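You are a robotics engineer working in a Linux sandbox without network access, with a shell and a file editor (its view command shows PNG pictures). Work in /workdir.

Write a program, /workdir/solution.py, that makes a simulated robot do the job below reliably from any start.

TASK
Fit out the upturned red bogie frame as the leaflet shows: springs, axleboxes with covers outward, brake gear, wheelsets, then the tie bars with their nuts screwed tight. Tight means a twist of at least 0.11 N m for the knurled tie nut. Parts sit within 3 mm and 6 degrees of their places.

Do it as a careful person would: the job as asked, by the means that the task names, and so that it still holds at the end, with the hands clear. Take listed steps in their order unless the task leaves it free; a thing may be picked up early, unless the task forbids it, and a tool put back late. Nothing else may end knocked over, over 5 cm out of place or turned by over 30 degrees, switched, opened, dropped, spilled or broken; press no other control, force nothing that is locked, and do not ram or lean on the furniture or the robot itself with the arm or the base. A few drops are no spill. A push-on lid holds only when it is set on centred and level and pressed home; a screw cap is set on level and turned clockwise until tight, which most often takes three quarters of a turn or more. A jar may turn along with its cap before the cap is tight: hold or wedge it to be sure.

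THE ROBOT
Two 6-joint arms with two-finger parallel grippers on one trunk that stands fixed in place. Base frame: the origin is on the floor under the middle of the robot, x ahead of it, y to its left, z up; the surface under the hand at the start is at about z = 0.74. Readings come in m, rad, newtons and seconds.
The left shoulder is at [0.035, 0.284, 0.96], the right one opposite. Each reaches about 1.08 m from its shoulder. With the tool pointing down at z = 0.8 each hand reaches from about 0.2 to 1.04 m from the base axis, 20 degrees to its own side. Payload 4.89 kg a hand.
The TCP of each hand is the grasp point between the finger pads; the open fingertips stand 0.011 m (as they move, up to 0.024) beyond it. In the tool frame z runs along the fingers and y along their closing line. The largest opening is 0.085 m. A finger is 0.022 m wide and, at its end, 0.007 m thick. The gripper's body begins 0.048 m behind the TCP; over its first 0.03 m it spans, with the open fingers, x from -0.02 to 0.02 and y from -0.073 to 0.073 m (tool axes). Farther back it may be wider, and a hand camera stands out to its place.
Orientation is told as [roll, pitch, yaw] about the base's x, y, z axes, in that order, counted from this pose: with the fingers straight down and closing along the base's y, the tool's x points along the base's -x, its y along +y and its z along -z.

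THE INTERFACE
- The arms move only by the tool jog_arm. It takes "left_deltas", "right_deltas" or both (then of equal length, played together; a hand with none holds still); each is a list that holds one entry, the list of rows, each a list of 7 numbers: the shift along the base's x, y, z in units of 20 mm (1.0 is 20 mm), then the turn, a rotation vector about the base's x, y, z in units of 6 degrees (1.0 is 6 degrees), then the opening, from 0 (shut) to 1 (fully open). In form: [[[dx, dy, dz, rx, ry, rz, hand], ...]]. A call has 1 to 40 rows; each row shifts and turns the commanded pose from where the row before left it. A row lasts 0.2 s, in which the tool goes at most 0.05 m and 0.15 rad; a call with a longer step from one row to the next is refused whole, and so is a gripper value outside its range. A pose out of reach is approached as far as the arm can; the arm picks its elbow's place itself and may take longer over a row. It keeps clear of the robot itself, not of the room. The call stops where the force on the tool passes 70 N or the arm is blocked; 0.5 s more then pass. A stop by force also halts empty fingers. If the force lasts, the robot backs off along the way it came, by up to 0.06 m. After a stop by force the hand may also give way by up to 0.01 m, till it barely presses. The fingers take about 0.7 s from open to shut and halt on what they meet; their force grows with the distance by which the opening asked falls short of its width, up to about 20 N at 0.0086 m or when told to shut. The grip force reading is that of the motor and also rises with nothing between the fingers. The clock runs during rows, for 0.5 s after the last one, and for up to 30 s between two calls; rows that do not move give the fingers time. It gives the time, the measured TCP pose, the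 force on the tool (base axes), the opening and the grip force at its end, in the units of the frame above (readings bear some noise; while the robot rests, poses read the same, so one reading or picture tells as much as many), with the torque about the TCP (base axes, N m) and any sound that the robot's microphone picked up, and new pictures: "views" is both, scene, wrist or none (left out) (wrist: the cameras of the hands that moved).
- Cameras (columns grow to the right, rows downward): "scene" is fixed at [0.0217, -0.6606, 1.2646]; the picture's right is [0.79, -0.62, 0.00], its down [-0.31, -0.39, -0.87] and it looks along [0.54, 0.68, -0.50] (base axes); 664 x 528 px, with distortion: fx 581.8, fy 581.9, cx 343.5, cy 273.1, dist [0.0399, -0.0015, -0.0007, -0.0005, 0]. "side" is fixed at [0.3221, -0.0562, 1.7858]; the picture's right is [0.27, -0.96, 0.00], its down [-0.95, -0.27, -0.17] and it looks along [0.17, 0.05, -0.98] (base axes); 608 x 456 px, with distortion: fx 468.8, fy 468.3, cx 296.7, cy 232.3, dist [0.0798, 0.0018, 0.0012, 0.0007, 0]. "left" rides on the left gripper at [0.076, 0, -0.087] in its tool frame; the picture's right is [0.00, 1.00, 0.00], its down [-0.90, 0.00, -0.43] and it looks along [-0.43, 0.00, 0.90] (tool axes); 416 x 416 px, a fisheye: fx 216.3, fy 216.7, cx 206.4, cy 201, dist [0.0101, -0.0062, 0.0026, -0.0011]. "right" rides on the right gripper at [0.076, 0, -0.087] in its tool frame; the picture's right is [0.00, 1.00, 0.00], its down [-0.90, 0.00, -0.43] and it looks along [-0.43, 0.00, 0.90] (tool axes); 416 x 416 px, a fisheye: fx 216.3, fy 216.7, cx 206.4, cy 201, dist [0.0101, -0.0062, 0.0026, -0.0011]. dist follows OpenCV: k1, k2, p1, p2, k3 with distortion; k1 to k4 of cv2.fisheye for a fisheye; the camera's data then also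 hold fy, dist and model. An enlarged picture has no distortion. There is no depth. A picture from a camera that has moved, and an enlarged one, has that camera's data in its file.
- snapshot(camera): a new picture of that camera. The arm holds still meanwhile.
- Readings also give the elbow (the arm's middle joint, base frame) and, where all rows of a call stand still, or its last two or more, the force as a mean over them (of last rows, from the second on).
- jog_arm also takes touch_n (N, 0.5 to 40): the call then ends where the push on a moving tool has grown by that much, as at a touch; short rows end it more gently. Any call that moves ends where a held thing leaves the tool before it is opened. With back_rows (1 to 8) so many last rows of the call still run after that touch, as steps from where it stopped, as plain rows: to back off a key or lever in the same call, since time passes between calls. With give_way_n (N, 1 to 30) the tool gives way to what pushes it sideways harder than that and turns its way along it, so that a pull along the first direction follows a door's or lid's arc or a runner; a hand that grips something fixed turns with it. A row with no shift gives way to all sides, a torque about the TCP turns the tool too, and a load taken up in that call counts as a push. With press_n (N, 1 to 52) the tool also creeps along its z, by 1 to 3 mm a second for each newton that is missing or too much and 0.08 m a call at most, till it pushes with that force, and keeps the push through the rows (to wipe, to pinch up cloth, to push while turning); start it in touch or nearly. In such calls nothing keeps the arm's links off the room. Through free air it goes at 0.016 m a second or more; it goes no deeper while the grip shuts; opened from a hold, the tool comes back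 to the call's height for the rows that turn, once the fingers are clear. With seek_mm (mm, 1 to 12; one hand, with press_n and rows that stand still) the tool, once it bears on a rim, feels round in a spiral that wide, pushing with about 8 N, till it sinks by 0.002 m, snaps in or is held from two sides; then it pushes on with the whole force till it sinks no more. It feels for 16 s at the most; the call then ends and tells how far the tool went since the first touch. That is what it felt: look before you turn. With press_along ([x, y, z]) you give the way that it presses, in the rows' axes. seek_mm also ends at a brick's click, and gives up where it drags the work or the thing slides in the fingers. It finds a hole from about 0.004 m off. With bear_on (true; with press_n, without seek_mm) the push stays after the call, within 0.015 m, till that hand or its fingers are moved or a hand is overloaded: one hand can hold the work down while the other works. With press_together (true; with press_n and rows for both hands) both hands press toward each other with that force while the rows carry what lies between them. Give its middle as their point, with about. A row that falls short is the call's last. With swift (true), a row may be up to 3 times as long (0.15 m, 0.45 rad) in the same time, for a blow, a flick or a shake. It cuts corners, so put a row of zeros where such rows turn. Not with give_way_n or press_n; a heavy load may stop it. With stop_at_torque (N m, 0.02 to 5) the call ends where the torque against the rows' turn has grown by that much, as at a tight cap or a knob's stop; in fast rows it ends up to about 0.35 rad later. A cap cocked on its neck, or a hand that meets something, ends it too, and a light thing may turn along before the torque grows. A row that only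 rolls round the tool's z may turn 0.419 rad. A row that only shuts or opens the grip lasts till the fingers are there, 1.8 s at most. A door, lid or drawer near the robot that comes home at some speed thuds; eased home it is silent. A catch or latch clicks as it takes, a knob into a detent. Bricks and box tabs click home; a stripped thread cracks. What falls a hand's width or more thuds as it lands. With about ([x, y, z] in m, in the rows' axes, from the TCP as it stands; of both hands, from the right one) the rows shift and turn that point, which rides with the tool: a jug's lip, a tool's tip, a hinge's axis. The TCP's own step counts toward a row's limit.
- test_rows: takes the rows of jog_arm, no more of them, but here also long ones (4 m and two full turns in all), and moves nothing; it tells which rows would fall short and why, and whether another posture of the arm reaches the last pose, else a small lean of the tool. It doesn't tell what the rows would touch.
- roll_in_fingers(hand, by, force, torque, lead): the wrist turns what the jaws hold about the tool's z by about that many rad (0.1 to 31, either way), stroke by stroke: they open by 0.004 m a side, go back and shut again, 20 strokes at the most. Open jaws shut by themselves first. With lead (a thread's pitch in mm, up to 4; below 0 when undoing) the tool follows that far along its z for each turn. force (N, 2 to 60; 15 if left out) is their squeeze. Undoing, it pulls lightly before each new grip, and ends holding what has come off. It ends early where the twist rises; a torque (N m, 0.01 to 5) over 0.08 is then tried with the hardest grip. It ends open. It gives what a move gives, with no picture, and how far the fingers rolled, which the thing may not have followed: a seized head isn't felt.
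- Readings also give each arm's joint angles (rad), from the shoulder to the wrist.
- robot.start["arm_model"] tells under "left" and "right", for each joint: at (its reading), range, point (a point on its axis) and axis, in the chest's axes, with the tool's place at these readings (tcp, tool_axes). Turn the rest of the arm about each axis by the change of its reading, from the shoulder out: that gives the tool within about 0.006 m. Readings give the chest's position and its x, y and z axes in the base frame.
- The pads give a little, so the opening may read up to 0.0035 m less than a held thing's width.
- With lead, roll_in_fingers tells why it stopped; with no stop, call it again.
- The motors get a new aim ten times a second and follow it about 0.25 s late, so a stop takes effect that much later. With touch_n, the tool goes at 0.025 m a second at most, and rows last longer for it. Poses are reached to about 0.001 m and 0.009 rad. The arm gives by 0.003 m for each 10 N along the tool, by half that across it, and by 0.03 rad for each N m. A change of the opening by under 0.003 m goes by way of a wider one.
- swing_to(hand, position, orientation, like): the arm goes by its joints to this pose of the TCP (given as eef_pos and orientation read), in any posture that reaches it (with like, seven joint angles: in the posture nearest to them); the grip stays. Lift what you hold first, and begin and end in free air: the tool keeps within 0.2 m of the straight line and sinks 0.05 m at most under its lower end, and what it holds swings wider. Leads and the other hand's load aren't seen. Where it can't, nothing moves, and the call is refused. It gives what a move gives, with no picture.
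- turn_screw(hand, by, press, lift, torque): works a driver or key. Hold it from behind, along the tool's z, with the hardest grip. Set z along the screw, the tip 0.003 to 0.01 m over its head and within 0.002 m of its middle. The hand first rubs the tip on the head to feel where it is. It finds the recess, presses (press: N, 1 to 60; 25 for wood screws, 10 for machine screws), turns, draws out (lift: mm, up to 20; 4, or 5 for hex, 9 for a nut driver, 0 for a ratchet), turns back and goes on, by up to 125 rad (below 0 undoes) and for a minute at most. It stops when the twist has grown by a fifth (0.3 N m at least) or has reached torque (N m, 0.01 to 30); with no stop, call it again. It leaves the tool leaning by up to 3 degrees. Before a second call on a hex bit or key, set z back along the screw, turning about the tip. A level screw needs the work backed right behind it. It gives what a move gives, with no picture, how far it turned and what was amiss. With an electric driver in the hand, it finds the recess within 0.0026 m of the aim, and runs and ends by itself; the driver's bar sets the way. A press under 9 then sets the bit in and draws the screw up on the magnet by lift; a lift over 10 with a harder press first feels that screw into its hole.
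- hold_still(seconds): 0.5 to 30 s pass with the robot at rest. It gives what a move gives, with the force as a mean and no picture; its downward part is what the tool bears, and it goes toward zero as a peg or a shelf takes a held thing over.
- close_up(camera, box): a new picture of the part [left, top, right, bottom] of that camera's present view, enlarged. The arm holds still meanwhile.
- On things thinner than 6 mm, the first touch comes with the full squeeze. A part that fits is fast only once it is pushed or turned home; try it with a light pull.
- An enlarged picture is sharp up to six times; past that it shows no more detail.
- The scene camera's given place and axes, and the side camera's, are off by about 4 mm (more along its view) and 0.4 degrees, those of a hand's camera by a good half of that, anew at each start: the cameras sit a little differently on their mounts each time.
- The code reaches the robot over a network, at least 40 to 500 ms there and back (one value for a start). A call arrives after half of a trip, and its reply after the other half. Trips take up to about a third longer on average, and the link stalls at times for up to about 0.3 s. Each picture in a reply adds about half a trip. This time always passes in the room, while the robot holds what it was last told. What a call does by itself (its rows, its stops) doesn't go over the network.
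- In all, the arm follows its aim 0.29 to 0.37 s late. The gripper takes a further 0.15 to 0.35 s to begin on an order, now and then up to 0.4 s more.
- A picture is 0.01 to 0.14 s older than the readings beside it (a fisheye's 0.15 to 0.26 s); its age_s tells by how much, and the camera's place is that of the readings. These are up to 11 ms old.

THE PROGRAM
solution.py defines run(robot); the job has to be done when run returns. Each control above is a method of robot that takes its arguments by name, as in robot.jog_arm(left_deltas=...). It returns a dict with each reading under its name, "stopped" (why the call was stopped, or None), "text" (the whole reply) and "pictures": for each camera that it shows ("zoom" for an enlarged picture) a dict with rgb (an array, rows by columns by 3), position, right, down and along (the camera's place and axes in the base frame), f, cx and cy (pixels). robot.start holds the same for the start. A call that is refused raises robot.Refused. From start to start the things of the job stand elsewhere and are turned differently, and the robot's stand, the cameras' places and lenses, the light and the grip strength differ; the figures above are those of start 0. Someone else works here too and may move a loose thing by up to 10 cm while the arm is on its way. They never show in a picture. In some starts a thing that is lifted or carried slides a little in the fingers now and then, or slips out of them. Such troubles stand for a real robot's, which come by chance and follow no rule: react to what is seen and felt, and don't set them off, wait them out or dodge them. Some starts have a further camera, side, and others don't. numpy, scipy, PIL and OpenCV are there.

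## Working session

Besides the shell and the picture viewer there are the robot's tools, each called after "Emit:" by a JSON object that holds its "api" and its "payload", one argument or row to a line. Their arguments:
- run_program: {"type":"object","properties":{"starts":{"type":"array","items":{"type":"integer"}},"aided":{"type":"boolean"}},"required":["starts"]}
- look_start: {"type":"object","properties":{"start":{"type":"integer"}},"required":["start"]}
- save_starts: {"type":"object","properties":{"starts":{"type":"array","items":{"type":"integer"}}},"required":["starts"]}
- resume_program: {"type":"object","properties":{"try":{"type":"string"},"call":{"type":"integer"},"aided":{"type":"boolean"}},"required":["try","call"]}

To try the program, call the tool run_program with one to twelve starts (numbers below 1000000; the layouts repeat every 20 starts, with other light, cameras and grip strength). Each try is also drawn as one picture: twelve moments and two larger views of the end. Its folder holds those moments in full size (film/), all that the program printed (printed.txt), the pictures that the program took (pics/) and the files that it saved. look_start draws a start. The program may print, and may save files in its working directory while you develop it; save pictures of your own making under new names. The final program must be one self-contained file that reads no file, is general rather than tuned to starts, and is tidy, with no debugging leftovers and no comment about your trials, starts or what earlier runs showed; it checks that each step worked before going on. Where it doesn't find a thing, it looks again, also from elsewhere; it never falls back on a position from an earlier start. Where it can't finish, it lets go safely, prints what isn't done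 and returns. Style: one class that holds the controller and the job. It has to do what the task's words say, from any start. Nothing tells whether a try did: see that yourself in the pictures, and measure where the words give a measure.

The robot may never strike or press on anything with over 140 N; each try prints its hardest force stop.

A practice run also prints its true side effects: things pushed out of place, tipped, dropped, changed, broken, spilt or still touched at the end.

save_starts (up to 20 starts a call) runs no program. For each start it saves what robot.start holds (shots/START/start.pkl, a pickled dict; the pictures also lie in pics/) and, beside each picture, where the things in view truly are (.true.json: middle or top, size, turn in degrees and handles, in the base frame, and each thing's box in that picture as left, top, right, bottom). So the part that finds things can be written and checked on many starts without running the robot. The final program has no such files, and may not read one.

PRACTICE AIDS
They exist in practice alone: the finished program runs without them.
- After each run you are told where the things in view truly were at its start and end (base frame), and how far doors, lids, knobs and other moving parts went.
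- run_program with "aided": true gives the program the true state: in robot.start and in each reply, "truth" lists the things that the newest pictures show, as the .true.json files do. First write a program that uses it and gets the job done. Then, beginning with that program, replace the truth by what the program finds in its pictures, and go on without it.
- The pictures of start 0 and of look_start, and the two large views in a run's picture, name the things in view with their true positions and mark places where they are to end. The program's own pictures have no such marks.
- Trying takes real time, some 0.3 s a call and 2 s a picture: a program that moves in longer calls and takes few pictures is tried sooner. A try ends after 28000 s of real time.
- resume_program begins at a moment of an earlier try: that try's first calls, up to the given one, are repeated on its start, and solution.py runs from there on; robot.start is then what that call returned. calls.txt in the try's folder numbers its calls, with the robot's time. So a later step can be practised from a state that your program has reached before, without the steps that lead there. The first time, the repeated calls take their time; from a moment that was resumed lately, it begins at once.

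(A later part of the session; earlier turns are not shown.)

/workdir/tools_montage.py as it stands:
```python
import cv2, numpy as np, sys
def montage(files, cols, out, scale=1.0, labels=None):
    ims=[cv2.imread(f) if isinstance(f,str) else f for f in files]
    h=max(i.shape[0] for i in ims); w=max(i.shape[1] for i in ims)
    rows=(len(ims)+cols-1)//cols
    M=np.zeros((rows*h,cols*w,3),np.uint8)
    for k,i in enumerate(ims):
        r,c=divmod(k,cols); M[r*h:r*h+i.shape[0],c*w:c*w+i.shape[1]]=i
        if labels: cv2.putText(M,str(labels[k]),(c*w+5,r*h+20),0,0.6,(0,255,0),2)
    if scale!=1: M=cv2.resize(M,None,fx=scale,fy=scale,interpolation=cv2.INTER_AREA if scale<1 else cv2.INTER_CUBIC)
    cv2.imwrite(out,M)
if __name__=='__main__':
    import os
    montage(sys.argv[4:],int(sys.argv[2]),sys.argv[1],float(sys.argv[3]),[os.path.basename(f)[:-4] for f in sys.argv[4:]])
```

Emit:
{"api": "run_program", "payload": {
  "starts": [152,154,156,157,159,163,164,165,167,168,169,170]
}}

```text
start 152: the program ran to its end; ended at 2167 s after 823 calls; force stops 0; side effects: none; picture: runs/024_start152/film.png
truly, at the start (base frame, m): bogie frame middle [0.655, 0.0, 0.791], turned -90.0 degrees; yellow coil spring middle [0.806, -0.255, 0.758], turned 153.0 degrees; bronze axlebox middle [0.749, -0.379, 0.759], turned -18.0 degrees; yellow coil spring middle [0.705, -0.162, 0.758], turned 76.0 degrees; bronze axlebox middle [0.841, -0.314, 0.759], turned -175.0 degrees; yellow coil spring middle [0.512, -0.142, 0.746], turned -89.0 degrees; bronze axlebox middle [0.74, -0.433, 0.75], turned 133.0 degrees; yellow coil spring middle [0.512, -0.052, 0.746], turned -90.0 degrees; bronze axlebox middle [0.54, -0.31, 0.759], turned 0.0 degrees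; wheelset middle [0.65, 0.314, 0.78], turned -90.0 degrees; tie bar middle [0.792, 0.0, 0.757], turned -90.0 degrees; blue brake beam middle [0.764, 0.255, 0.761], turned 0.0 degrees; wheelset middle [0.65, 0.214, 0.78], turned -90.0 degrees; tie bar middle [0.838, 0.0, 0.757], turned -90.0 degrees; blue brake beam middle [0.844, 0.268, 0.761], turned 12.0 degrees; brass brake link middle [0.53, -0.098, 0.753], turned 174.0 degrees
truly, at the end (base frame, m): bogie frame middle [0.655, 0.0, 0.791], turned -90.0 degrees; yellow coil spring middle [0.718, -0.055, 0.784], turned 66.0 degrees; bronze axlebox middle [0.72, 0.055, 0.803], turned 90.0 degrees; yellow coil spring middle [0.591, -0.055, 0.784], turned 98.0 degrees; bronze axlebox middle [0.589, -0.055, 0.803], turned -90.0 degrees; yellow coil spring middle [0.591, 0.055, 0.784], turned 63.0 degrees; bronze axlebox middle [0.589, 0.055, 0.803], turned -90.0 degrees; yellow coil spring middle [0.718, 0.055, 0.784], turned 66.0 degrees; bronze axlebox middle [0.721, -0.055, 0.803], turned 90.0 degrees; wheelset middle [0.655, 0.054, 0.808], turned -90.0 degrees; tie bar middle [0.719, -0.001, 0.823], turned -90.0 degrees; blue brake beam middle [0.656, -0.018, 0.809], turned -90.0 degrees; wheelset middle [0.655, -0.055, 0.808], turned -90.0 degrees; tie bar middle [0.59, 0.001, 0.823], turned -90.0 degrees; blue brake beam middle [0.656, 0.017, 0.809], turned 90.0 degrees; brass brake link middle [0.655, -0.001, 0.814], turned 90.0 degrees

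start 154: the program ran to its end; ended at 1968 s after 812 calls; force stops 0; side effects: none; picture: runs/024_start154/film.png
truly, at the start (base frame, m): bogie frame middle [0.605, 0.0, 0.791], turned -90.0 degrees; yellow coil spring middle [0.499, 0.102, 0.758], turned 72.0 degrees; bronze axlebox middle [0.467, -0.27, 0.75], turned -87.0 degrees; yellow coil spring middle [0.712, -0.131, 0.758], turned 66.0 degrees; bronze axlebox middle [0.574, -0.423, 0.75], turned -168.0 degrees; yellow coil spring middle [0.732, -0.377, 0.758], turned -106.0 degrees; bronze axlebox middle [0.662, -0.264, 0.759], turned 119.0 degrees; yellow coil spring middle [0.508, -0.358, 0.758], turned -57.0 degrees; bronze axlebox middle [0.663, -0.349, 0.759], turned -65.0 degrees; wheelset middle [0.6, 0.314, 0.78], turned -90.0 degrees; tie bar middle [0.742, 0.0, 0.757], turned -90.0 degrees; blue brake beam middle [0.597, 0.396, 0.761], turned -121.0 degrees; wheelset middle [0.6, 0.214, 0.78], turned -90.0 degrees; tie bar middle [0.788, 0.0, 0.757], turned -90.0 degrees; blue brake beam middle [0.805, 0.216, 0.761], turned -29.0 degrees; brass brake link middle [0.59, -0.298, 0.754], turned -52.0 degrees
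truly, at the end (base frame, m): bogie frame middle [0.605, 0.0, 0.791], turned -90.0 degrees; yellow coil spring middle [0.669, 0.055, 0.784], turned -21.0 degrees; bronze axlebox middle [0.67, -0.055, 0.803], turned 90.0 degrees; yellow coil spring middle [0.541, -0.056, 0.784], turned 141.0 degrees; bronze axlebox middle [0.539, 0.055, 0.803], turned -90.0 degrees; yellow coil spring middle [0.669, -0.054, 0.784], turned 176.0 degrees; bronze axlebox middle [0.539, -0.055, 0.803], turned -90.0 degrees; yellow coil spring middle [0.541, 0.055, 0.784], turned -146.0 degrees; bronze axlebox middle [0.671, 0.055, 0.803], turned 90.0 degrees; wheelset middle [0.605, 0.055, 0.808], turned -90.0 degrees; tie bar middle [0.669, 0.001, 0.823], turned -90.0 degrees; blue brake beam middle [0.606, 0.018, 0.809], turned 90.0 degrees; wheelset middle [0.605, -0.056, 0.808], turned -90.0 degrees; tie bar middle [0.541, 0.001, 0.823], turned -90.0 degrees; blue brake beam middle [0.606, -0.018, 0.809], turned -90.0 degrees; brass brake link middle [0.606, 0.0, 0.814], turned -90.0 degrees
Trying again: the spring is no longer where it was.
Trying again: the axlebox slipped out.
Trying again: the axlebox slipped out.

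start 156: the program ran to its end; ended at 2347 s after 911 calls; force stops 0; side effects: none; picture: runs/024_start156/film.png
truly, at the start (base frame, m): bogie frame middle [0.605, 0.05, 0.791], turned -90.0 degrees; yellow coil spring middle [0.459, -0.084, 0.749], turned 162.0 degrees; bronze axlebox middle [0.632, -0.126, 0.759], turned 125.0 degrees; yellow coil spring middle [0.829, -0.242, 0.749], turned 32.0 degrees; bronze axlebox middle [0.49, 0.031, 0.759], turned 117.0 degrees; yellow coil spring middle [0.518, -0.114, 0.758], turned 155.0 degrees; bronze axlebox middle [0.713, -0.337, 0.759], turned 127.0 degrees; yellow coil spring middle [0.514, -0.218, 0.758], turned 48.0 degrees; bronze axlebox middle [0.738, -0.157, 0.759], turned 168.0 degrees; wheelset middle [0.6, 0.364, 0.78], turned -90.0 degrees; tie bar middle [0.718, 0.015, 0.757], turned -90.0 degrees; blue brake beam middle [0.757, 0.216, 0.761], turned -79.0 degrees; wheelset middle [0.6, 0.264, 0.78], turned -90.0 degrees; tie bar middle [0.788, 0.05, 0.757], turned -90.0 degrees; blue brake beam middle [0.79, 0.31, 0.761], turned 83.0 degrees; brass brake link middle [0.792, -0.348, 0.754], turned -100.0 degrees
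truly, at the end (base frame, m): bogie frame middle [0.605, 0.05, 0.791], turned -90.0 degrees; yellow coil spring middle [0.668, 0.106, 0.784], turned -97.0 degrees; bronze axlebox middle [0.539, -0.005, 0.803], turned -90.0 degrees; yellow coil spring middle [0.541, 0.105, 0.784], turned 113.0 degrees; bronze axlebox middle [0.67, -0.005, 0.803], turned 90.0 degrees; yellow coil spring middle [0.54, -0.004, 0.784], turned -159.0 degrees; bronze axlebox middle [0.539, 0.105, 0.803], turned -90.0 degrees; yellow coil spring middle [0.669, -0.005, 0.784], turned 122.0 degrees; bronze axlebox middle [0.671, 0.105, 0.803], turned 90.0 degrees; wheelset middle [0.604, 0.104, 0.808], turned -90.0 degrees; tie bar middle [0.54, 0.051, 0.823], turned -90.0 degrees; blue brake beam middle [0.605, 0.033, 0.809], turned -90.0 degrees; wheelset middle [0.605, -0.006, 0.808], turned -90.0 degrees; tie bar middle [0.668, 0.051, 0.823], turned -90.0 degrees; blue brake beam middle [0.605, 0.067, 0.809], turned 90.0 degrees; brass brake link middle [0.605, 0.051, 0.814], turned -90.0 degrees
Trying again: the axlebox slipped out.
Trying again: the brake beam slipped out.
Trying again: the tie bar slipped out.
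Trying again: the nut slipped out.

start 157: the program ran to its end; ended at 1918 s after 728 calls; force stops 0; side effects: none; picture: runs/024_start157/film.png
truly, at the start (base frame, m): bogie frame middle [0.505, 0.05, 0.791], turned -90.0 degrees; yellow coil spring middle [0.417, -0.292, 0.758], turned 174.0 degrees; bronze axlebox middle [0.626, -0.172, 0.759], turned 6.0 degrees; yellow coil spring middle [0.676, -0.228, 0.758], turned -110.0 degrees; bronze axlebox middle [0.492, -0.368, 0.754], turned -37.0 degrees; yellow coil spring middle [0.383, -0.357, 0.749], turned 153.0 degrees; bronze axlebox middle [0.722, -0.272, 0.757], turned 1.0 degrees; yellow coil spring middle [0.434, -0.208, 0.758], turned 101.0 degrees; bronze axlebox middle [0.531, -0.245, 0.759], turned -2.0 degrees; wheelset middle [0.5, 0.364, 0.78], turned -90.0 degrees; tie bar middle [0.632, 0.113, 0.757], turned 82.0 degrees; blue brake beam middle [0.614, 0.305, 0.761], turned 0.0 degrees; wheelset middle [0.5, 0.264, 0.78], turned -90.0 degrees; tie bar middle [0.688, 0.05, 0.757], turned -90.0 degrees; blue brake beam middle [0.765, 0.027, 0.752], turned -7.0 degrees; brass brake link middle [0.673, -0.36, 0.751], turned 44.0 degrees
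truly, at the end (base frame, m): bogie frame middle [0.505, 0.05, 0.791], turned -90.0 degrees; yellow coil spring middle [0.568, 0.106, 0.784], turned 85.0 degrees; bronze axlebox middle [0.57, -0.005, 0.803], turned 90.0 degrees; yellow coil spring middle [0.568, -0.004, 0.784], turned -22.0 degrees; bronze axlebox middle [0.57, 0.105, 0.803], turned 90.0 degrees; yellow coil spring middle [0.44, 0.106, 0.784], turned -172.0 degrees; bronze axlebox middle [0.439, 0.105, 0.803], turned -90.0 degrees; yellow coil spring middle [0.44, -0.004, 0.784], turned -176.0 degrees; bronze axlebox middle [0.439, -0.004, 0.803], turned -90.0 degrees; wheelset middle [0.504, 0.105, 0.808], turned -90.0 degrees; tie bar middle [0.569, 0.051, 0.823], turned 90.0 degrees; blue brake beam middle [0.505, 0.033, 0.809], turned -90.0 degrees; wheelset middle [0.505, -0.005, 0.808], turned -90.0 degrees; tie bar middle [0.44, 0.051, 0.823], turned -90.0 degrees; blue brake beam middle [0.504, 0.068, 0.809], turned 90.0 degrees; brass brake link middle [0.504, 0.05, 0.814], turned 89.0 degrees
Trying again: the axlebox is no longer where it was.

start 159: the program ran to its end; ended at 2240 s after 753 calls; force stops 0; side effects: none; picture: runs/024_start159/film.png
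truly, at the start (base frame, m): bogie frame middle [0.455, 0.1, 0.791], turned -90.0 degrees; yellow coil spring middle [0.323, -0.139, 0.749], turned 14.0 degrees; bronze axlebox middle [0.654, -0.087, 0.759], turned 65.0 degrees; yellow coil spring middle [0.453, -0.182, 0.758], turned 42.0 degrees; bronze axlebox middle [0.607, -0.243, 0.759], turned 12.0 degrees; yellow coil spring middle [0.369, -0.083, 0.758], turned 94.0 degrees; bronze axlebox middle [0.378, -0.261, 0.759], turned -18.0 degrees; yellow coil spring middle [0.459, -0.32, 0.749], turned -176.0 degrees; bronze axlebox middle [0.55, -0.263, 0.759], turned -137.0 degrees; wheelset middle [0.45, 0.414, 0.78], turned -90.0 degrees; tie bar middle [0.703, 0.137, 0.748], turned 90.0 degrees; blue brake beam middle [0.606, 0.179, 0.761], turned 2.0 degrees; wheelset middle [0.45, 0.314, 0.78], turned -90.0 degrees; tie bar middle [0.638, 0.1, 0.757], turned -90.0 degrees; blue brake beam middle [0.656, 0.411, 0.761], turned -47.0 degrees; brass brake link middle [0.594, 0.065, 0.754], turned 26.0 degrees
truly, at the end (base frame, m): bogie frame middle [0.455, 0.1, 0.791], turned -90.0 degrees; yellow coil spring middle [0.519, 0.155, 0.784], turned 124.0 degrees; bronze axlebox middle [0.389, 0.045, 0.803], turned -90.0 degrees; yellow coil spring middle [0.392, 0.155, 0.784], turned 114.0 degrees; bronze axlebox middle [0.389, 0.156, 0.803], turned -90.0 degrees; yellow coil spring middle [0.391, 0.045, 0.784], turned 158.0 degrees; bronze axlebox middle [0.521, 0.045, 0.803], turned 90.0 degrees; yellow coil spring middle [0.519, 0.045, 0.784], turned 172.0 degrees; bronze axlebox middle [0.521, 0.155, 0.803], turned 90.0 degrees; wheelset middle [0.456, 0.155, 0.808], turned -90.0 degrees; tie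 bar middle [0.391, 0.101, 0.823], turned 90.0 degrees; blue brake beam middle [0.454, 0.082, 0.809], turned -90.0 degrees; wheelset middle [0.455, 0.045, 0.808], turned -90.0 degrees; tie bar middle [0.519, 0.1, 0.823], turned -90.0 degrees; blue brake beam middle [0.454, 0.117, 0.809], turned 90.0 degrees; brass brake link middle [0.454, 0.099, 0.814], turned 90.0 degrees

start 163: the program ran to its end; ended at 1858 s after 718 calls; force stops 0; side effects: none; picture: runs/024_start163/film.png
truly, at the start (base frame, m): bogie frame middle [0.455, 0.1, 0.791], turned -90.0 degrees; yellow coil spring middle [0.346, -0.138, 0.758], turned 66.0 degrees; bronze axlebox middle [0.43, -0.18, 0.759], turned 103.0 degrees; yellow coil spring middle [0.496, -0.284, 0.758], turned 131.0 degrees; bronze axlebox middle [0.674, -0.064, 0.756], turned -20.0 degrees; yellow coil spring middle [0.554, -0.298, 0.758], turned 26.0 degrees; bronze axlebox middle [0.448, -0.131, 0.759], turned 148.0 degrees; yellow coil spring middle [0.575, -0.058, 0.758], turned -34.0 degrees; bronze axlebox middle [0.37, -0.266, 0.759], turned -108.0 degrees; wheelset middle [0.45, 0.414, 0.78], turned -90.0 degrees; tie bar middle [0.592, 0.1, 0.757], turned -90.0 degrees; blue brake beam middle [0.573, 0.453, 0.761], turned -177.0 degrees; wheelset middle [0.45, 0.314, 0.78], turned -90.0 degrees; tie bar middle [0.638, 0.1, 0.757], turned -90.0 degrees; blue brake beam middle [0.635, 0.383, 0.761], turned 167.0 degrees; brass brake link middle [0.572, -0.247, 0.754], turned 171.0 degrees
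truly, at the end (base frame, m): bogie frame middle [0.455, 0.1, 0.791], turned -90.0 degrees; yellow coil spring middle [0.519, 0.155, 0.784], turned 137.0 degrees; bronze axlebox middle [0.521, 0.155, 0.803], turned 90.0 degrees; yellow coil spring middle [0.519, 0.045, 0.784], turned -146.0 degrees; bronze axlebox middle [0.389, 0.045, 0.803], turned -90.0 degrees; yellow coil spring middle [0.391, 0.154, 0.784], turned -70.0 degrees; bronze axlebox middle [0.521, 0.044, 0.803], turned 90.0 degrees; yellow coil spring middle [0.391, 0.046, 0.784], turned 25.0 degrees; bronze axlebox middle [0.389, 0.155, 0.803], turned -90.0 degrees; wheelset middle [0.456, 0.155, 0.808], turned -90.0 degrees; tie bar middle [0.519, 0.101, 0.823], turned -90.0 degrees; blue brake beam middle [0.455, 0.082, 0.809], turned -90.0 degrees; wheelset middle [0.455, 0.044, 0.808], turned -90.0 degrees; tie bar middle [0.39, 0.101, 0.823], turned -90.0 degrees; blue brake beam middle [0.455, 0.117, 0.809], turned 90.0 degrees; brass brake link middle [0.456, 0.1, 0.814], turned 90.0 degrees
Trying again: the axlebox is no longer where it was.

start 164: the program ran to its end; ended at 2059 s after 786 calls; force stops 0; side effects: none; picture: runs/024_start164/film.png
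truly, at the start (base frame, m): bogie frame middle [0.605, 0.05, 0.791], turned -90.0 degrees; yellow coil spring middle [0.577, -0.152, 0.758], turned -54.0 degrees; bronze axlebox middle [0.637, -0.292, 0.759], turned -99.0 degrees; yellow coil spring middle [0.486, -0.3, 0.758], turned -61.0 degrees; bronze axlebox middle [0.504, -0.145, 0.759], turned 135.0 degrees; yellow coil spring middle [0.492, -0.195, 0.758], turned 112.0 degrees; bronze axlebox middle [0.69, -0.359, 0.756], turned 23.0 degrees; yellow coil spring middle [0.716, -0.138, 0.758], turned 33.0 degrees; bronze axlebox middle [0.515, -0.366, 0.755], turned -117.0 degrees; wheelset middle [0.6, 0.364, 0.78], turned -90.0 degrees; tie bar middle [0.749, 0.098, 0.757], turned -92.0 degrees; blue brake beam middle [0.714, 0.305, 0.761], turned 0.0 degrees; wheelset middle [0.6, 0.264, 0.78], turned -90.0 degrees; tie bar middle [0.841, 0.284, 0.748], turned -86.0 degrees; blue brake beam middle [0.762, 0.305, 0.761], turned 0.0 degrees; brass brake link middle [0.799, -0.104, 0.754], turned -156.0 degrees
truly, at the end (base frame, m): bogie frame middle [0.605, 0.05, 0.791], turned -90.0 degrees; yellow coil spring middle [0.54, -0.005, 0.784], turned 21.0 degrees; bronze axlebox middle [0.539, -0.005, 0.803], turned -90.0 degrees; yellow coil spring middle [0.669, -0.004, 0.784], turned -158.0 degrees; bronze axlebox middle [0.671, -0.004, 0.803], turned 90.0 degrees; yellow coil spring middle [0.669, 0.106, 0.784], turned -168.0 degrees; bronze axlebox middle [0.54, 0.105, 0.803], turned -90.0 degrees; yellow coil spring middle [0.541, 0.105, 0.784], turned 112.0 degrees; bronze axlebox middle [0.67, 0.106, 0.803], turned 90.0 degrees; wheelset middle [0.605, 0.105, 0.808], turned -90.0 degrees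; tie bar middle [0.669, 0.05, 0.823], turned -90.0 degrees; blue brake beam middle [0.604, 0.034, 0.809], turned -90.0 degrees; wheelset middle [0.606, -0.004, 0.808], turned -90.0 degrees; tie bar middle [0.541, 0.05, 0.823], turned -90.0 degrees; blue brake beam middle [0.605, 0.068, 0.809], turned 90.0 degrees; brass brake link middle [0.604, 0.051, 0.814], turned -90.0 degrees
Trying again: the brake beam is no longer where it was.

start 165: the program ran to its end; ended at 2205 s after 786 calls; force stops 0; side effects: none; picture: runs/024_start165/film.png
truly, at the start (base frame, m): bogie frame middle [0.555, -0.05, 0.791], turned -90.0 degrees; yellow coil spring middle [0.58, -0.401, 0.758], turned 103.0 degrees; bronze axlebox middle [0.517, -0.492, 0.75], turned 166.0 degrees; yellow coil spring middle [0.498, -0.443, 0.758], turned 136.0 degrees; bronze axlebox middle [0.419, -0.33, 0.75], turned 89.0 degrees; yellow coil spring middle [0.717, -0.234, 0.758], turned 156.0 degrees; bronze axlebox middle [0.543, -0.332, 0.759], turned 82.0 degrees; yellow coil spring middle [0.721, -0.43, 0.758], turned 101.0 degrees; bronze axlebox middle [0.443, -0.232, 0.759], turned 12.0 degrees; wheelset middle [0.55, 0.264, 0.78], turned -90.0 degrees; tie bar middle [0.692, -0.05, 0.757], turned -90.0 degrees; blue brake beam middle [0.532, 0.329, 0.761], turned -99.0 degrees; wheelset middle [0.55, 0.164, 0.78], turned -90.0 degrees; tie bar middle [0.738, -0.05, 0.757], turned -90.0 degrees; blue brake beam middle [0.758, 0.104, 0.761], turned 74.0 degrees; brass brake link middle [0.439, -0.114, 0.754], turned 121.0 degrees
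truly, at the end (base frame, m): bogie frame middle [0.555, -0.05, 0.791], turned -90.0 degrees; yellow coil spring middle [0.619, -0.106, 0.784], turned 24.0 degrees; bronze axlebox middle [0.489, 0.005, 0.803], turned -90.0 degrees; yellow coil spring middle [0.619, 0.005, 0.784], turned 68.0 degrees; bronze axlebox middle [0.621, 0.005, 0.803], turned 90.0 degrees; yellow coil spring middle [0.491, -0.104, 0.784], turned -117.0 degrees; bronze axlebox middle [0.489, -0.106, 0.803], turned -90.0 degrees; yellow coil spring middle [0.49, 0.004, 0.784], turned 21.0 degrees; bronze axlebox middle [0.62, -0.105, 0.803], turned 90.0 degrees; wheelset middle [0.555, 0.004, 0.808], turned -90.0 degrees; tie bar middle [0.619, -0.051, 0.823], turned -90.0 degrees; blue brake beam middle [0.555, -0.033, 0.809], turned 90.0 degrees; wheelset middle [0.554, -0.106, 0.808], turned -90.0 degrees; tie bar middle [0.491, -0.05, 0.823], turned -90.0 degrees; blue brake beam middle [0.555, -0.067, 0.809], turned -90.0 degrees; brass brake link middle [0.555, -0.05, 0.814], turned 90.0 degrees

start 167: the program ran to its end; ended at 1799 s after 707 calls; force stops 0; side effects: none; picture: runs/024_start167/film.png
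truly, at the start (base frame, m): bogie frame middle [0.622, 0.034, 0.791], turned -107.0 degrees; yellow coil spring middle [0.82, -0.368, 0.749], turned -30.0 degrees; bronze axlebox middle [0.6, -0.339, 0.759], turned -140.0 degrees; yellow coil spring middle [0.779, -0.37, 0.749], turned -84.0 degrees; bronze axlebox middle [0.879, -0.237, 0.755], turned -117.0 degrees; yellow coil spring middle [0.551, -0.364, 0.749], turned -3.0 degrees; bronze axlebox middle [0.644, -0.278, 0.759], turned 131.0 degrees; yellow coil spring middle [0.595, -0.24, 0.758], turned -74.0 degrees; bronze axlebox middle [0.529, -0.27, 0.757], turned -44.0 degrees; wheelset middle [0.65, 0.364, 0.78], turned -90.0 degrees; tie bar middle [0.792, 0.05, 0.757], turned -90.0 degrees; blue brake beam middle [0.524, 0.27, 0.758], turned -168.0 degrees; wheelset middle [0.65, 0.264, 0.78], turned -90.0 degrees; tie bar middle [0.838, 0.05, 0.757], turned -90.0 degrees; blue brake beam middle [0.655, 0.44, 0.761], turned -88.0 degrees; brass brake link middle [0.717, -0.227, 0.754], turned 101.0 degrees
truly, at the end (base frame, m): bogie frame middle [0.622, 0.034, 0.791], turned -107.0 degrees; yellow coil spring middle [0.577, 0.105, 0.784], turned -37.0 degrees; bronze axlebox middle [0.701, 0.067, 0.803], turned 72.0 degrees; yellow coil spring middle [0.666, -0.038, 0.784], turned -108.0 degrees; bronze axlebox middle [0.576, 0.106, 0.803], turned -107.0 degrees; yellow coil spring middle [0.699, 0.068, 0.784], turned -18.0 degrees; bronze axlebox middle [0.543, 0.001, 0.803], turned -107.0 degrees; yellow coil spring middle [0.544, 0.001, 0.784], turned -5.0 degrees; bronze axlebox middle [0.668, -0.038, 0.803], turned 73.0 degrees; wheelset middle [0.638, 0.086, 0.808], turned -107.0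 degrees; tie bar middle [0.683, 0.016, 0.823], turned -108.0 degrees; blue brake beam middle [0.616, 0.017, 0.809], turned -107.0 degrees; wheelset middle [0.605, -0.019, 0.808], turned -107.0 degrees; tie bar middle [0.561, 0.054, 0.823], turned -107.0 degrees; blue brake beam middle [0.627, 0.05, 0.809], turned 73.0 degrees; brass brake link middle [0.622, 0.034, 0.814], turned 73.0 degrees

start 168: the program ran to its end; ended at 1922 s after 794 calls; force stops 0; side effects: none; picture: runs/024_start168/film.png
truly, at the start (base frame, m): bogie frame middle [0.555, 0.0, 0.791], turned -90.0 degrees; yellow coil spring middle [0.783, -0.158, 0.749], turned -25.0 degrees; bronze axlebox middle [0.436, 0.097, 0.759], turned -54.0 degrees; yellow coil spring middle [0.418, -0.322, 0.746], turned -91.0 degrees; bronze axlebox middle [0.73, -0.163, 0.759], turned 109.0 degrees; yellow coil spring middle [0.658, -0.115, 0.758], turned -75.0 degrees; bronze axlebox middle [0.542, -0.37, 0.759], turned 108.0 degrees; yellow coil spring middle [0.42, -0.187, 0.749], turned -39.0 degrees; bronze axlebox middle [0.429, -0.091, 0.757], turned -125.0 degrees; wheelset middle [0.55, 0.314, 0.78], turned -90.0 degrees; tie bar middle [0.692, 0.0, 0.757], turned -90.0 degrees; blue brake beam middle [0.676, 0.356, 0.761], turned 174.0 degrees; wheelset middle [0.55, 0.214, 0.78], turned -90.0 degrees; tie bar middle [0.738, 0.0, 0.757], turned -90.0 degrees; blue brake beam middle [0.768, 0.28, 0.761], turned -127.0 degrees; brass brake link middle [0.822, -0.297, 0.745], turned 7.0 degrees
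truly, at the end (base frame, m): bogie frame middle [0.555, 0.0, 0.791], turned -90.0 degrees; yellow coil spring middle [0.491, 0.054, 0.784], turned 59.0 degrees; bronze axlebox middle [0.621, -0.055, 0.803], turned 90.0 degrees; yellow coil spring middle [0.619, -0.054, 0.784], turned -156.0 degrees; bronze axlebox middle [0.621, 0.055, 0.803], turned 90.0 degrees; yellow coil spring middle [0.491, -0.055, 0.784], turned 15.0 degrees; bronze axlebox middle [0.49, 0.055, 0.803], turned -90.0 degrees; yellow coil spring middle [0.618, 0.055, 0.784], turned -128.0 degrees; bronze axlebox middle [0.49, -0.055, 0.803], turned -90.0 degrees; wheelset middle [0.555, 0.055, 0.808], turned -90.0 degrees; tie bar middle [0.62, 0.001, 0.823], turned -90.0 degrees; blue brake beam middle [0.556, 0.018, 0.809], turned 90.0 degrees; wheelset middle [0.556, -0.056, 0.808], turned -90.0 degrees; tie bar middle [0.491, 0.0, 0.823], turned -90.0 degrees; blue brake beam middle [0.556, -0.017, 0.809], turned -90.0 degrees; brass brake link middle [0.555, 0.0, 0.814], turned 90.0 degrees

start 169: the program ran to its end; ended at 1916 s after 793 calls; force stops 0; side effects: none; picture: runs/024_start169/film.png
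truly, at the start (base frame, m): bogie frame middle [0.57, -0.03, 0.791], turned 83.0 degrees; yellow coil spring middle [0.476, -0.234, 0.749], turned -26.0 degrees; bronze axlebox middle [0.469, -0.294, 0.754], turned -118.0 degrees; yellow coil spring middle [0.492, -0.427, 0.749], turned -156.0 degrees; bronze axlebox middle [0.791, -0.338, 0.759], turned 54.0 degrees; yellow coil spring middle [0.851, -0.187, 0.749], turned -79.0 degrees; bronze axlebox middle [0.577, -0.386, 0.759], turned 69.0 degrees; yellow coil spring middle [0.617, -0.249, 0.758], turned 130.0 degrees; bronze axlebox middle [0.578, -0.315, 0.759], turned 98.0 degrees; wheelset middle [0.6, 0.314, 0.78], turned -90.0 degrees; tie bar middle [0.742, 0.0, 0.757], turned -90.0 degrees; blue brake beam middle [0.798, 0.142, 0.761], turned 91.0 degrees; wheelset middle [0.6, 0.214, 0.78], turned -90.0 degrees; tie bar middle [0.788, 0.0, 0.757], turned -90.0 degrees; blue brake beam middle [0.734, 0.251, 0.761], turned -23.0 degrees; brass brake link middle [0.777, -0.244, 0.754], turned 21.0 degrees
truly, at the end (base frame, m): bogie frame middle [0.57, -0.03, 0.791], turned 83.0 degrees; yellow coil spring middle [0.641, 0.016, 0.784], turned 63.0 degrees; bronze axlebox middle [0.628, -0.093, 0.803], turned 83.0 degrees; yellow coil spring middle [0.626, -0.093, 0.784], turned -165.0 degrees; bronze axlebox middle [0.512, 0.032, 0.803], turned -97.0 degrees; yellow coil spring middle [0.514, 0.033, 0.784], turned -2.0 degrees; bronze axlebox middle [0.642, 0.016, 0.803], turned 83.0 degrees; yellow coil spring middle [0.5, -0.076, 0.784], turned -167.0 degrees; bronze axlebox middle [0.498, -0.077, 0.803], turned -97.0 degrees; wheelset middle [0.577, 0.024, 0.808], turned -97.0 degrees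; tie bar middle [0.634, -0.038, 0.823], turned -97.0 degrees; blue brake beam middle [0.572, -0.014, 0.809], turned 83.0 degrees; wheelset middle [0.563, -0.086, 0.808], turned -97.0 degrees; tie bar middle [0.507, -0.021, 0.823], turned -97.0 degrees; blue brake beam middle [0.568, -0.048, 0.809], turned -97.0 degrees; brass brake link middle [0.57, -0.031, 0.814], turned 83.0 degrees

start 170: the program ran to its end; ended at 2286 s after 805 calls; force stops 0; side effects: none; picture: runs/024_start170/film.png
truly, at the start (base frame, m): bogie frame middle [0.622, -0.021, 0.791], turned -88.0 degrees; yellow coil spring middle [0.621, -0.431, 0.749], turned 85.0 degrees; bronze axlebox middle [0.652, -0.331, 0.759], turned 59.0 degrees; yellow coil spring middle [0.554, -0.218, 0.758], turned -59.0 degrees; bronze axlebox middle [0.834, -0.165, 0.759], turned -158.0 degrees; yellow coil spring middle [0.86, -0.373, 0.758], turned 2.0 degrees; bronze axlebox middle [0.864, -0.263, 0.759], turned 105.0 degrees; yellow coil spring middle [0.738, -0.321, 0.758], turned -172.0 degrees; bronze axlebox middle [0.776, -0.425, 0.751], turned -24.0 degrees; wheelset middle [0.65, 0.314, 0.78], turned -90.0 degrees; tie bar middle [0.792, 0.0, 0.757], turned -90.0 degrees; blue brake beam middle [0.894, 0.096, 0.748], turned 7.0 degrees; wheelset middle [0.65, 0.214, 0.78], turned -90.0 degrees; tie bar middle [0.838, 0.0, 0.757], turned -90.0 degrees; blue brake beam middle [0.706, 0.405, 0.761], turned -42.0 degrees; brass brake link middle [0.587, -0.389, 0.754], turned -40.0 degrees
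truly, at the end (base frame, m): bogie frame middle [0.622, -0.021, 0.791], turned -88.0 degrees; yellow coil spring middle [0.688, -0.074, 0.784], turned 80.0 degrees; bronze axlebox middle [0.558, -0.078, 0.803], turned -88.0 degrees; yellow coil spring middle [0.56, -0.077, 0.784], turned 26.0 degrees; bronze axlebox middle [0.689, -0.074, 0.803], turned 92.0 degrees; yellow coil spring middle [0.556, 0.032, 0.784], turned -77.0 degrees; bronze axlebox middle [0.686, 0.036, 0.803], turned 92.0 degrees; yellow coil spring middle [0.685, 0.037, 0.784], turned 116.0 degrees; bronze axlebox middle [0.555, 0.032, 0.803], turned -88.0 degrees; wheelset middle [0.62, 0.034, 0.808], turned -88.0 degrees; tie bar middle [0.687, -0.018, 0.823], turned -88.0 degrees; blue brake beam middle [0.621, -0.004, 0.809], turned 92.0 degrees; wheelset middle [0.624, -0.076, 0.808], turned -88.0 degrees; tie bar middle [0.559, -0.022, 0.823], turned -88.0 degrees; blue brake beam middle [0.623, -0.038, 0.809], turned -88.0 degrees; brass brake link middle [0.622, -0.02, 0.814], turned 92.0 degrees
Trying again: the axlebox slipped out.
Trying again: the fingers didn't shut squarely on the brake beam.
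Trying again: the brake link slipped out.
```

```bash
cd /workdir && cat nutpics.py && python nutpics.py 024
```

```text
# nutpics.py NNN : for each try the close-up after each series of roll_in_fingers calls
import sys,glob,os,cv2,numpy as np
from tools_montage import montage
ims=[];L=[]
for d in sorted(glob.glob(f'runs/{sys.argv[1]}_*')):
    P=sorted(glob.glob(d+'/pics/*_zoom.png'),key=lambda f:int(os.path.basename(f).split('_')[0])); k=0; rolls=[]; t0=0; out=[]
    for l in open(d+'/calls.txt'):
        n,t,_,nm=l.split()[:4]; t=float(t)
        if nm=='roll_in_fingers': rolls.append(round(t-t0))
        if nm=='close_up':
            if rolls:
                im=cv2.imread(P[k]); h,w=im.shape[:2]; r=int(min(h,w)*.27)
                ims.append(cv2.resize((255*(im[h//2-r:h//2+r,w//2-r:w//2+r]/255)**.75).astype(np.uint8),(160,160))); L.append(d.split('start')[1]); out.append(sum(rolls)); rolls=[]
            k+=1
        t0=t
    print(d,out)
montage(ims,8,'tmp/a.png',1,L)
runs/024_start152 [162, 165, 163, 162]
runs/024_start154 [157, 157, 159, 157]
runs/024_start156 [163, 165, 163, 162]
runs/024_start157 [161, 162, 161, 162]
runs/024_start159 [168, 164, 165, 166]
runs/024_start163 [156, 155, 157, 156]
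runs/024_start164 [163, 162, 164, 162]
runs/024_start165 [162, 162, 165, 163]
runs/024_start167 [157, 155, 157, 158]
runs/024_start168 [160, 161, 162, 163]
runs/024_start169 [159, 162, 159, 157]
runs/024_start170 [163, 162, 162, 164]
```

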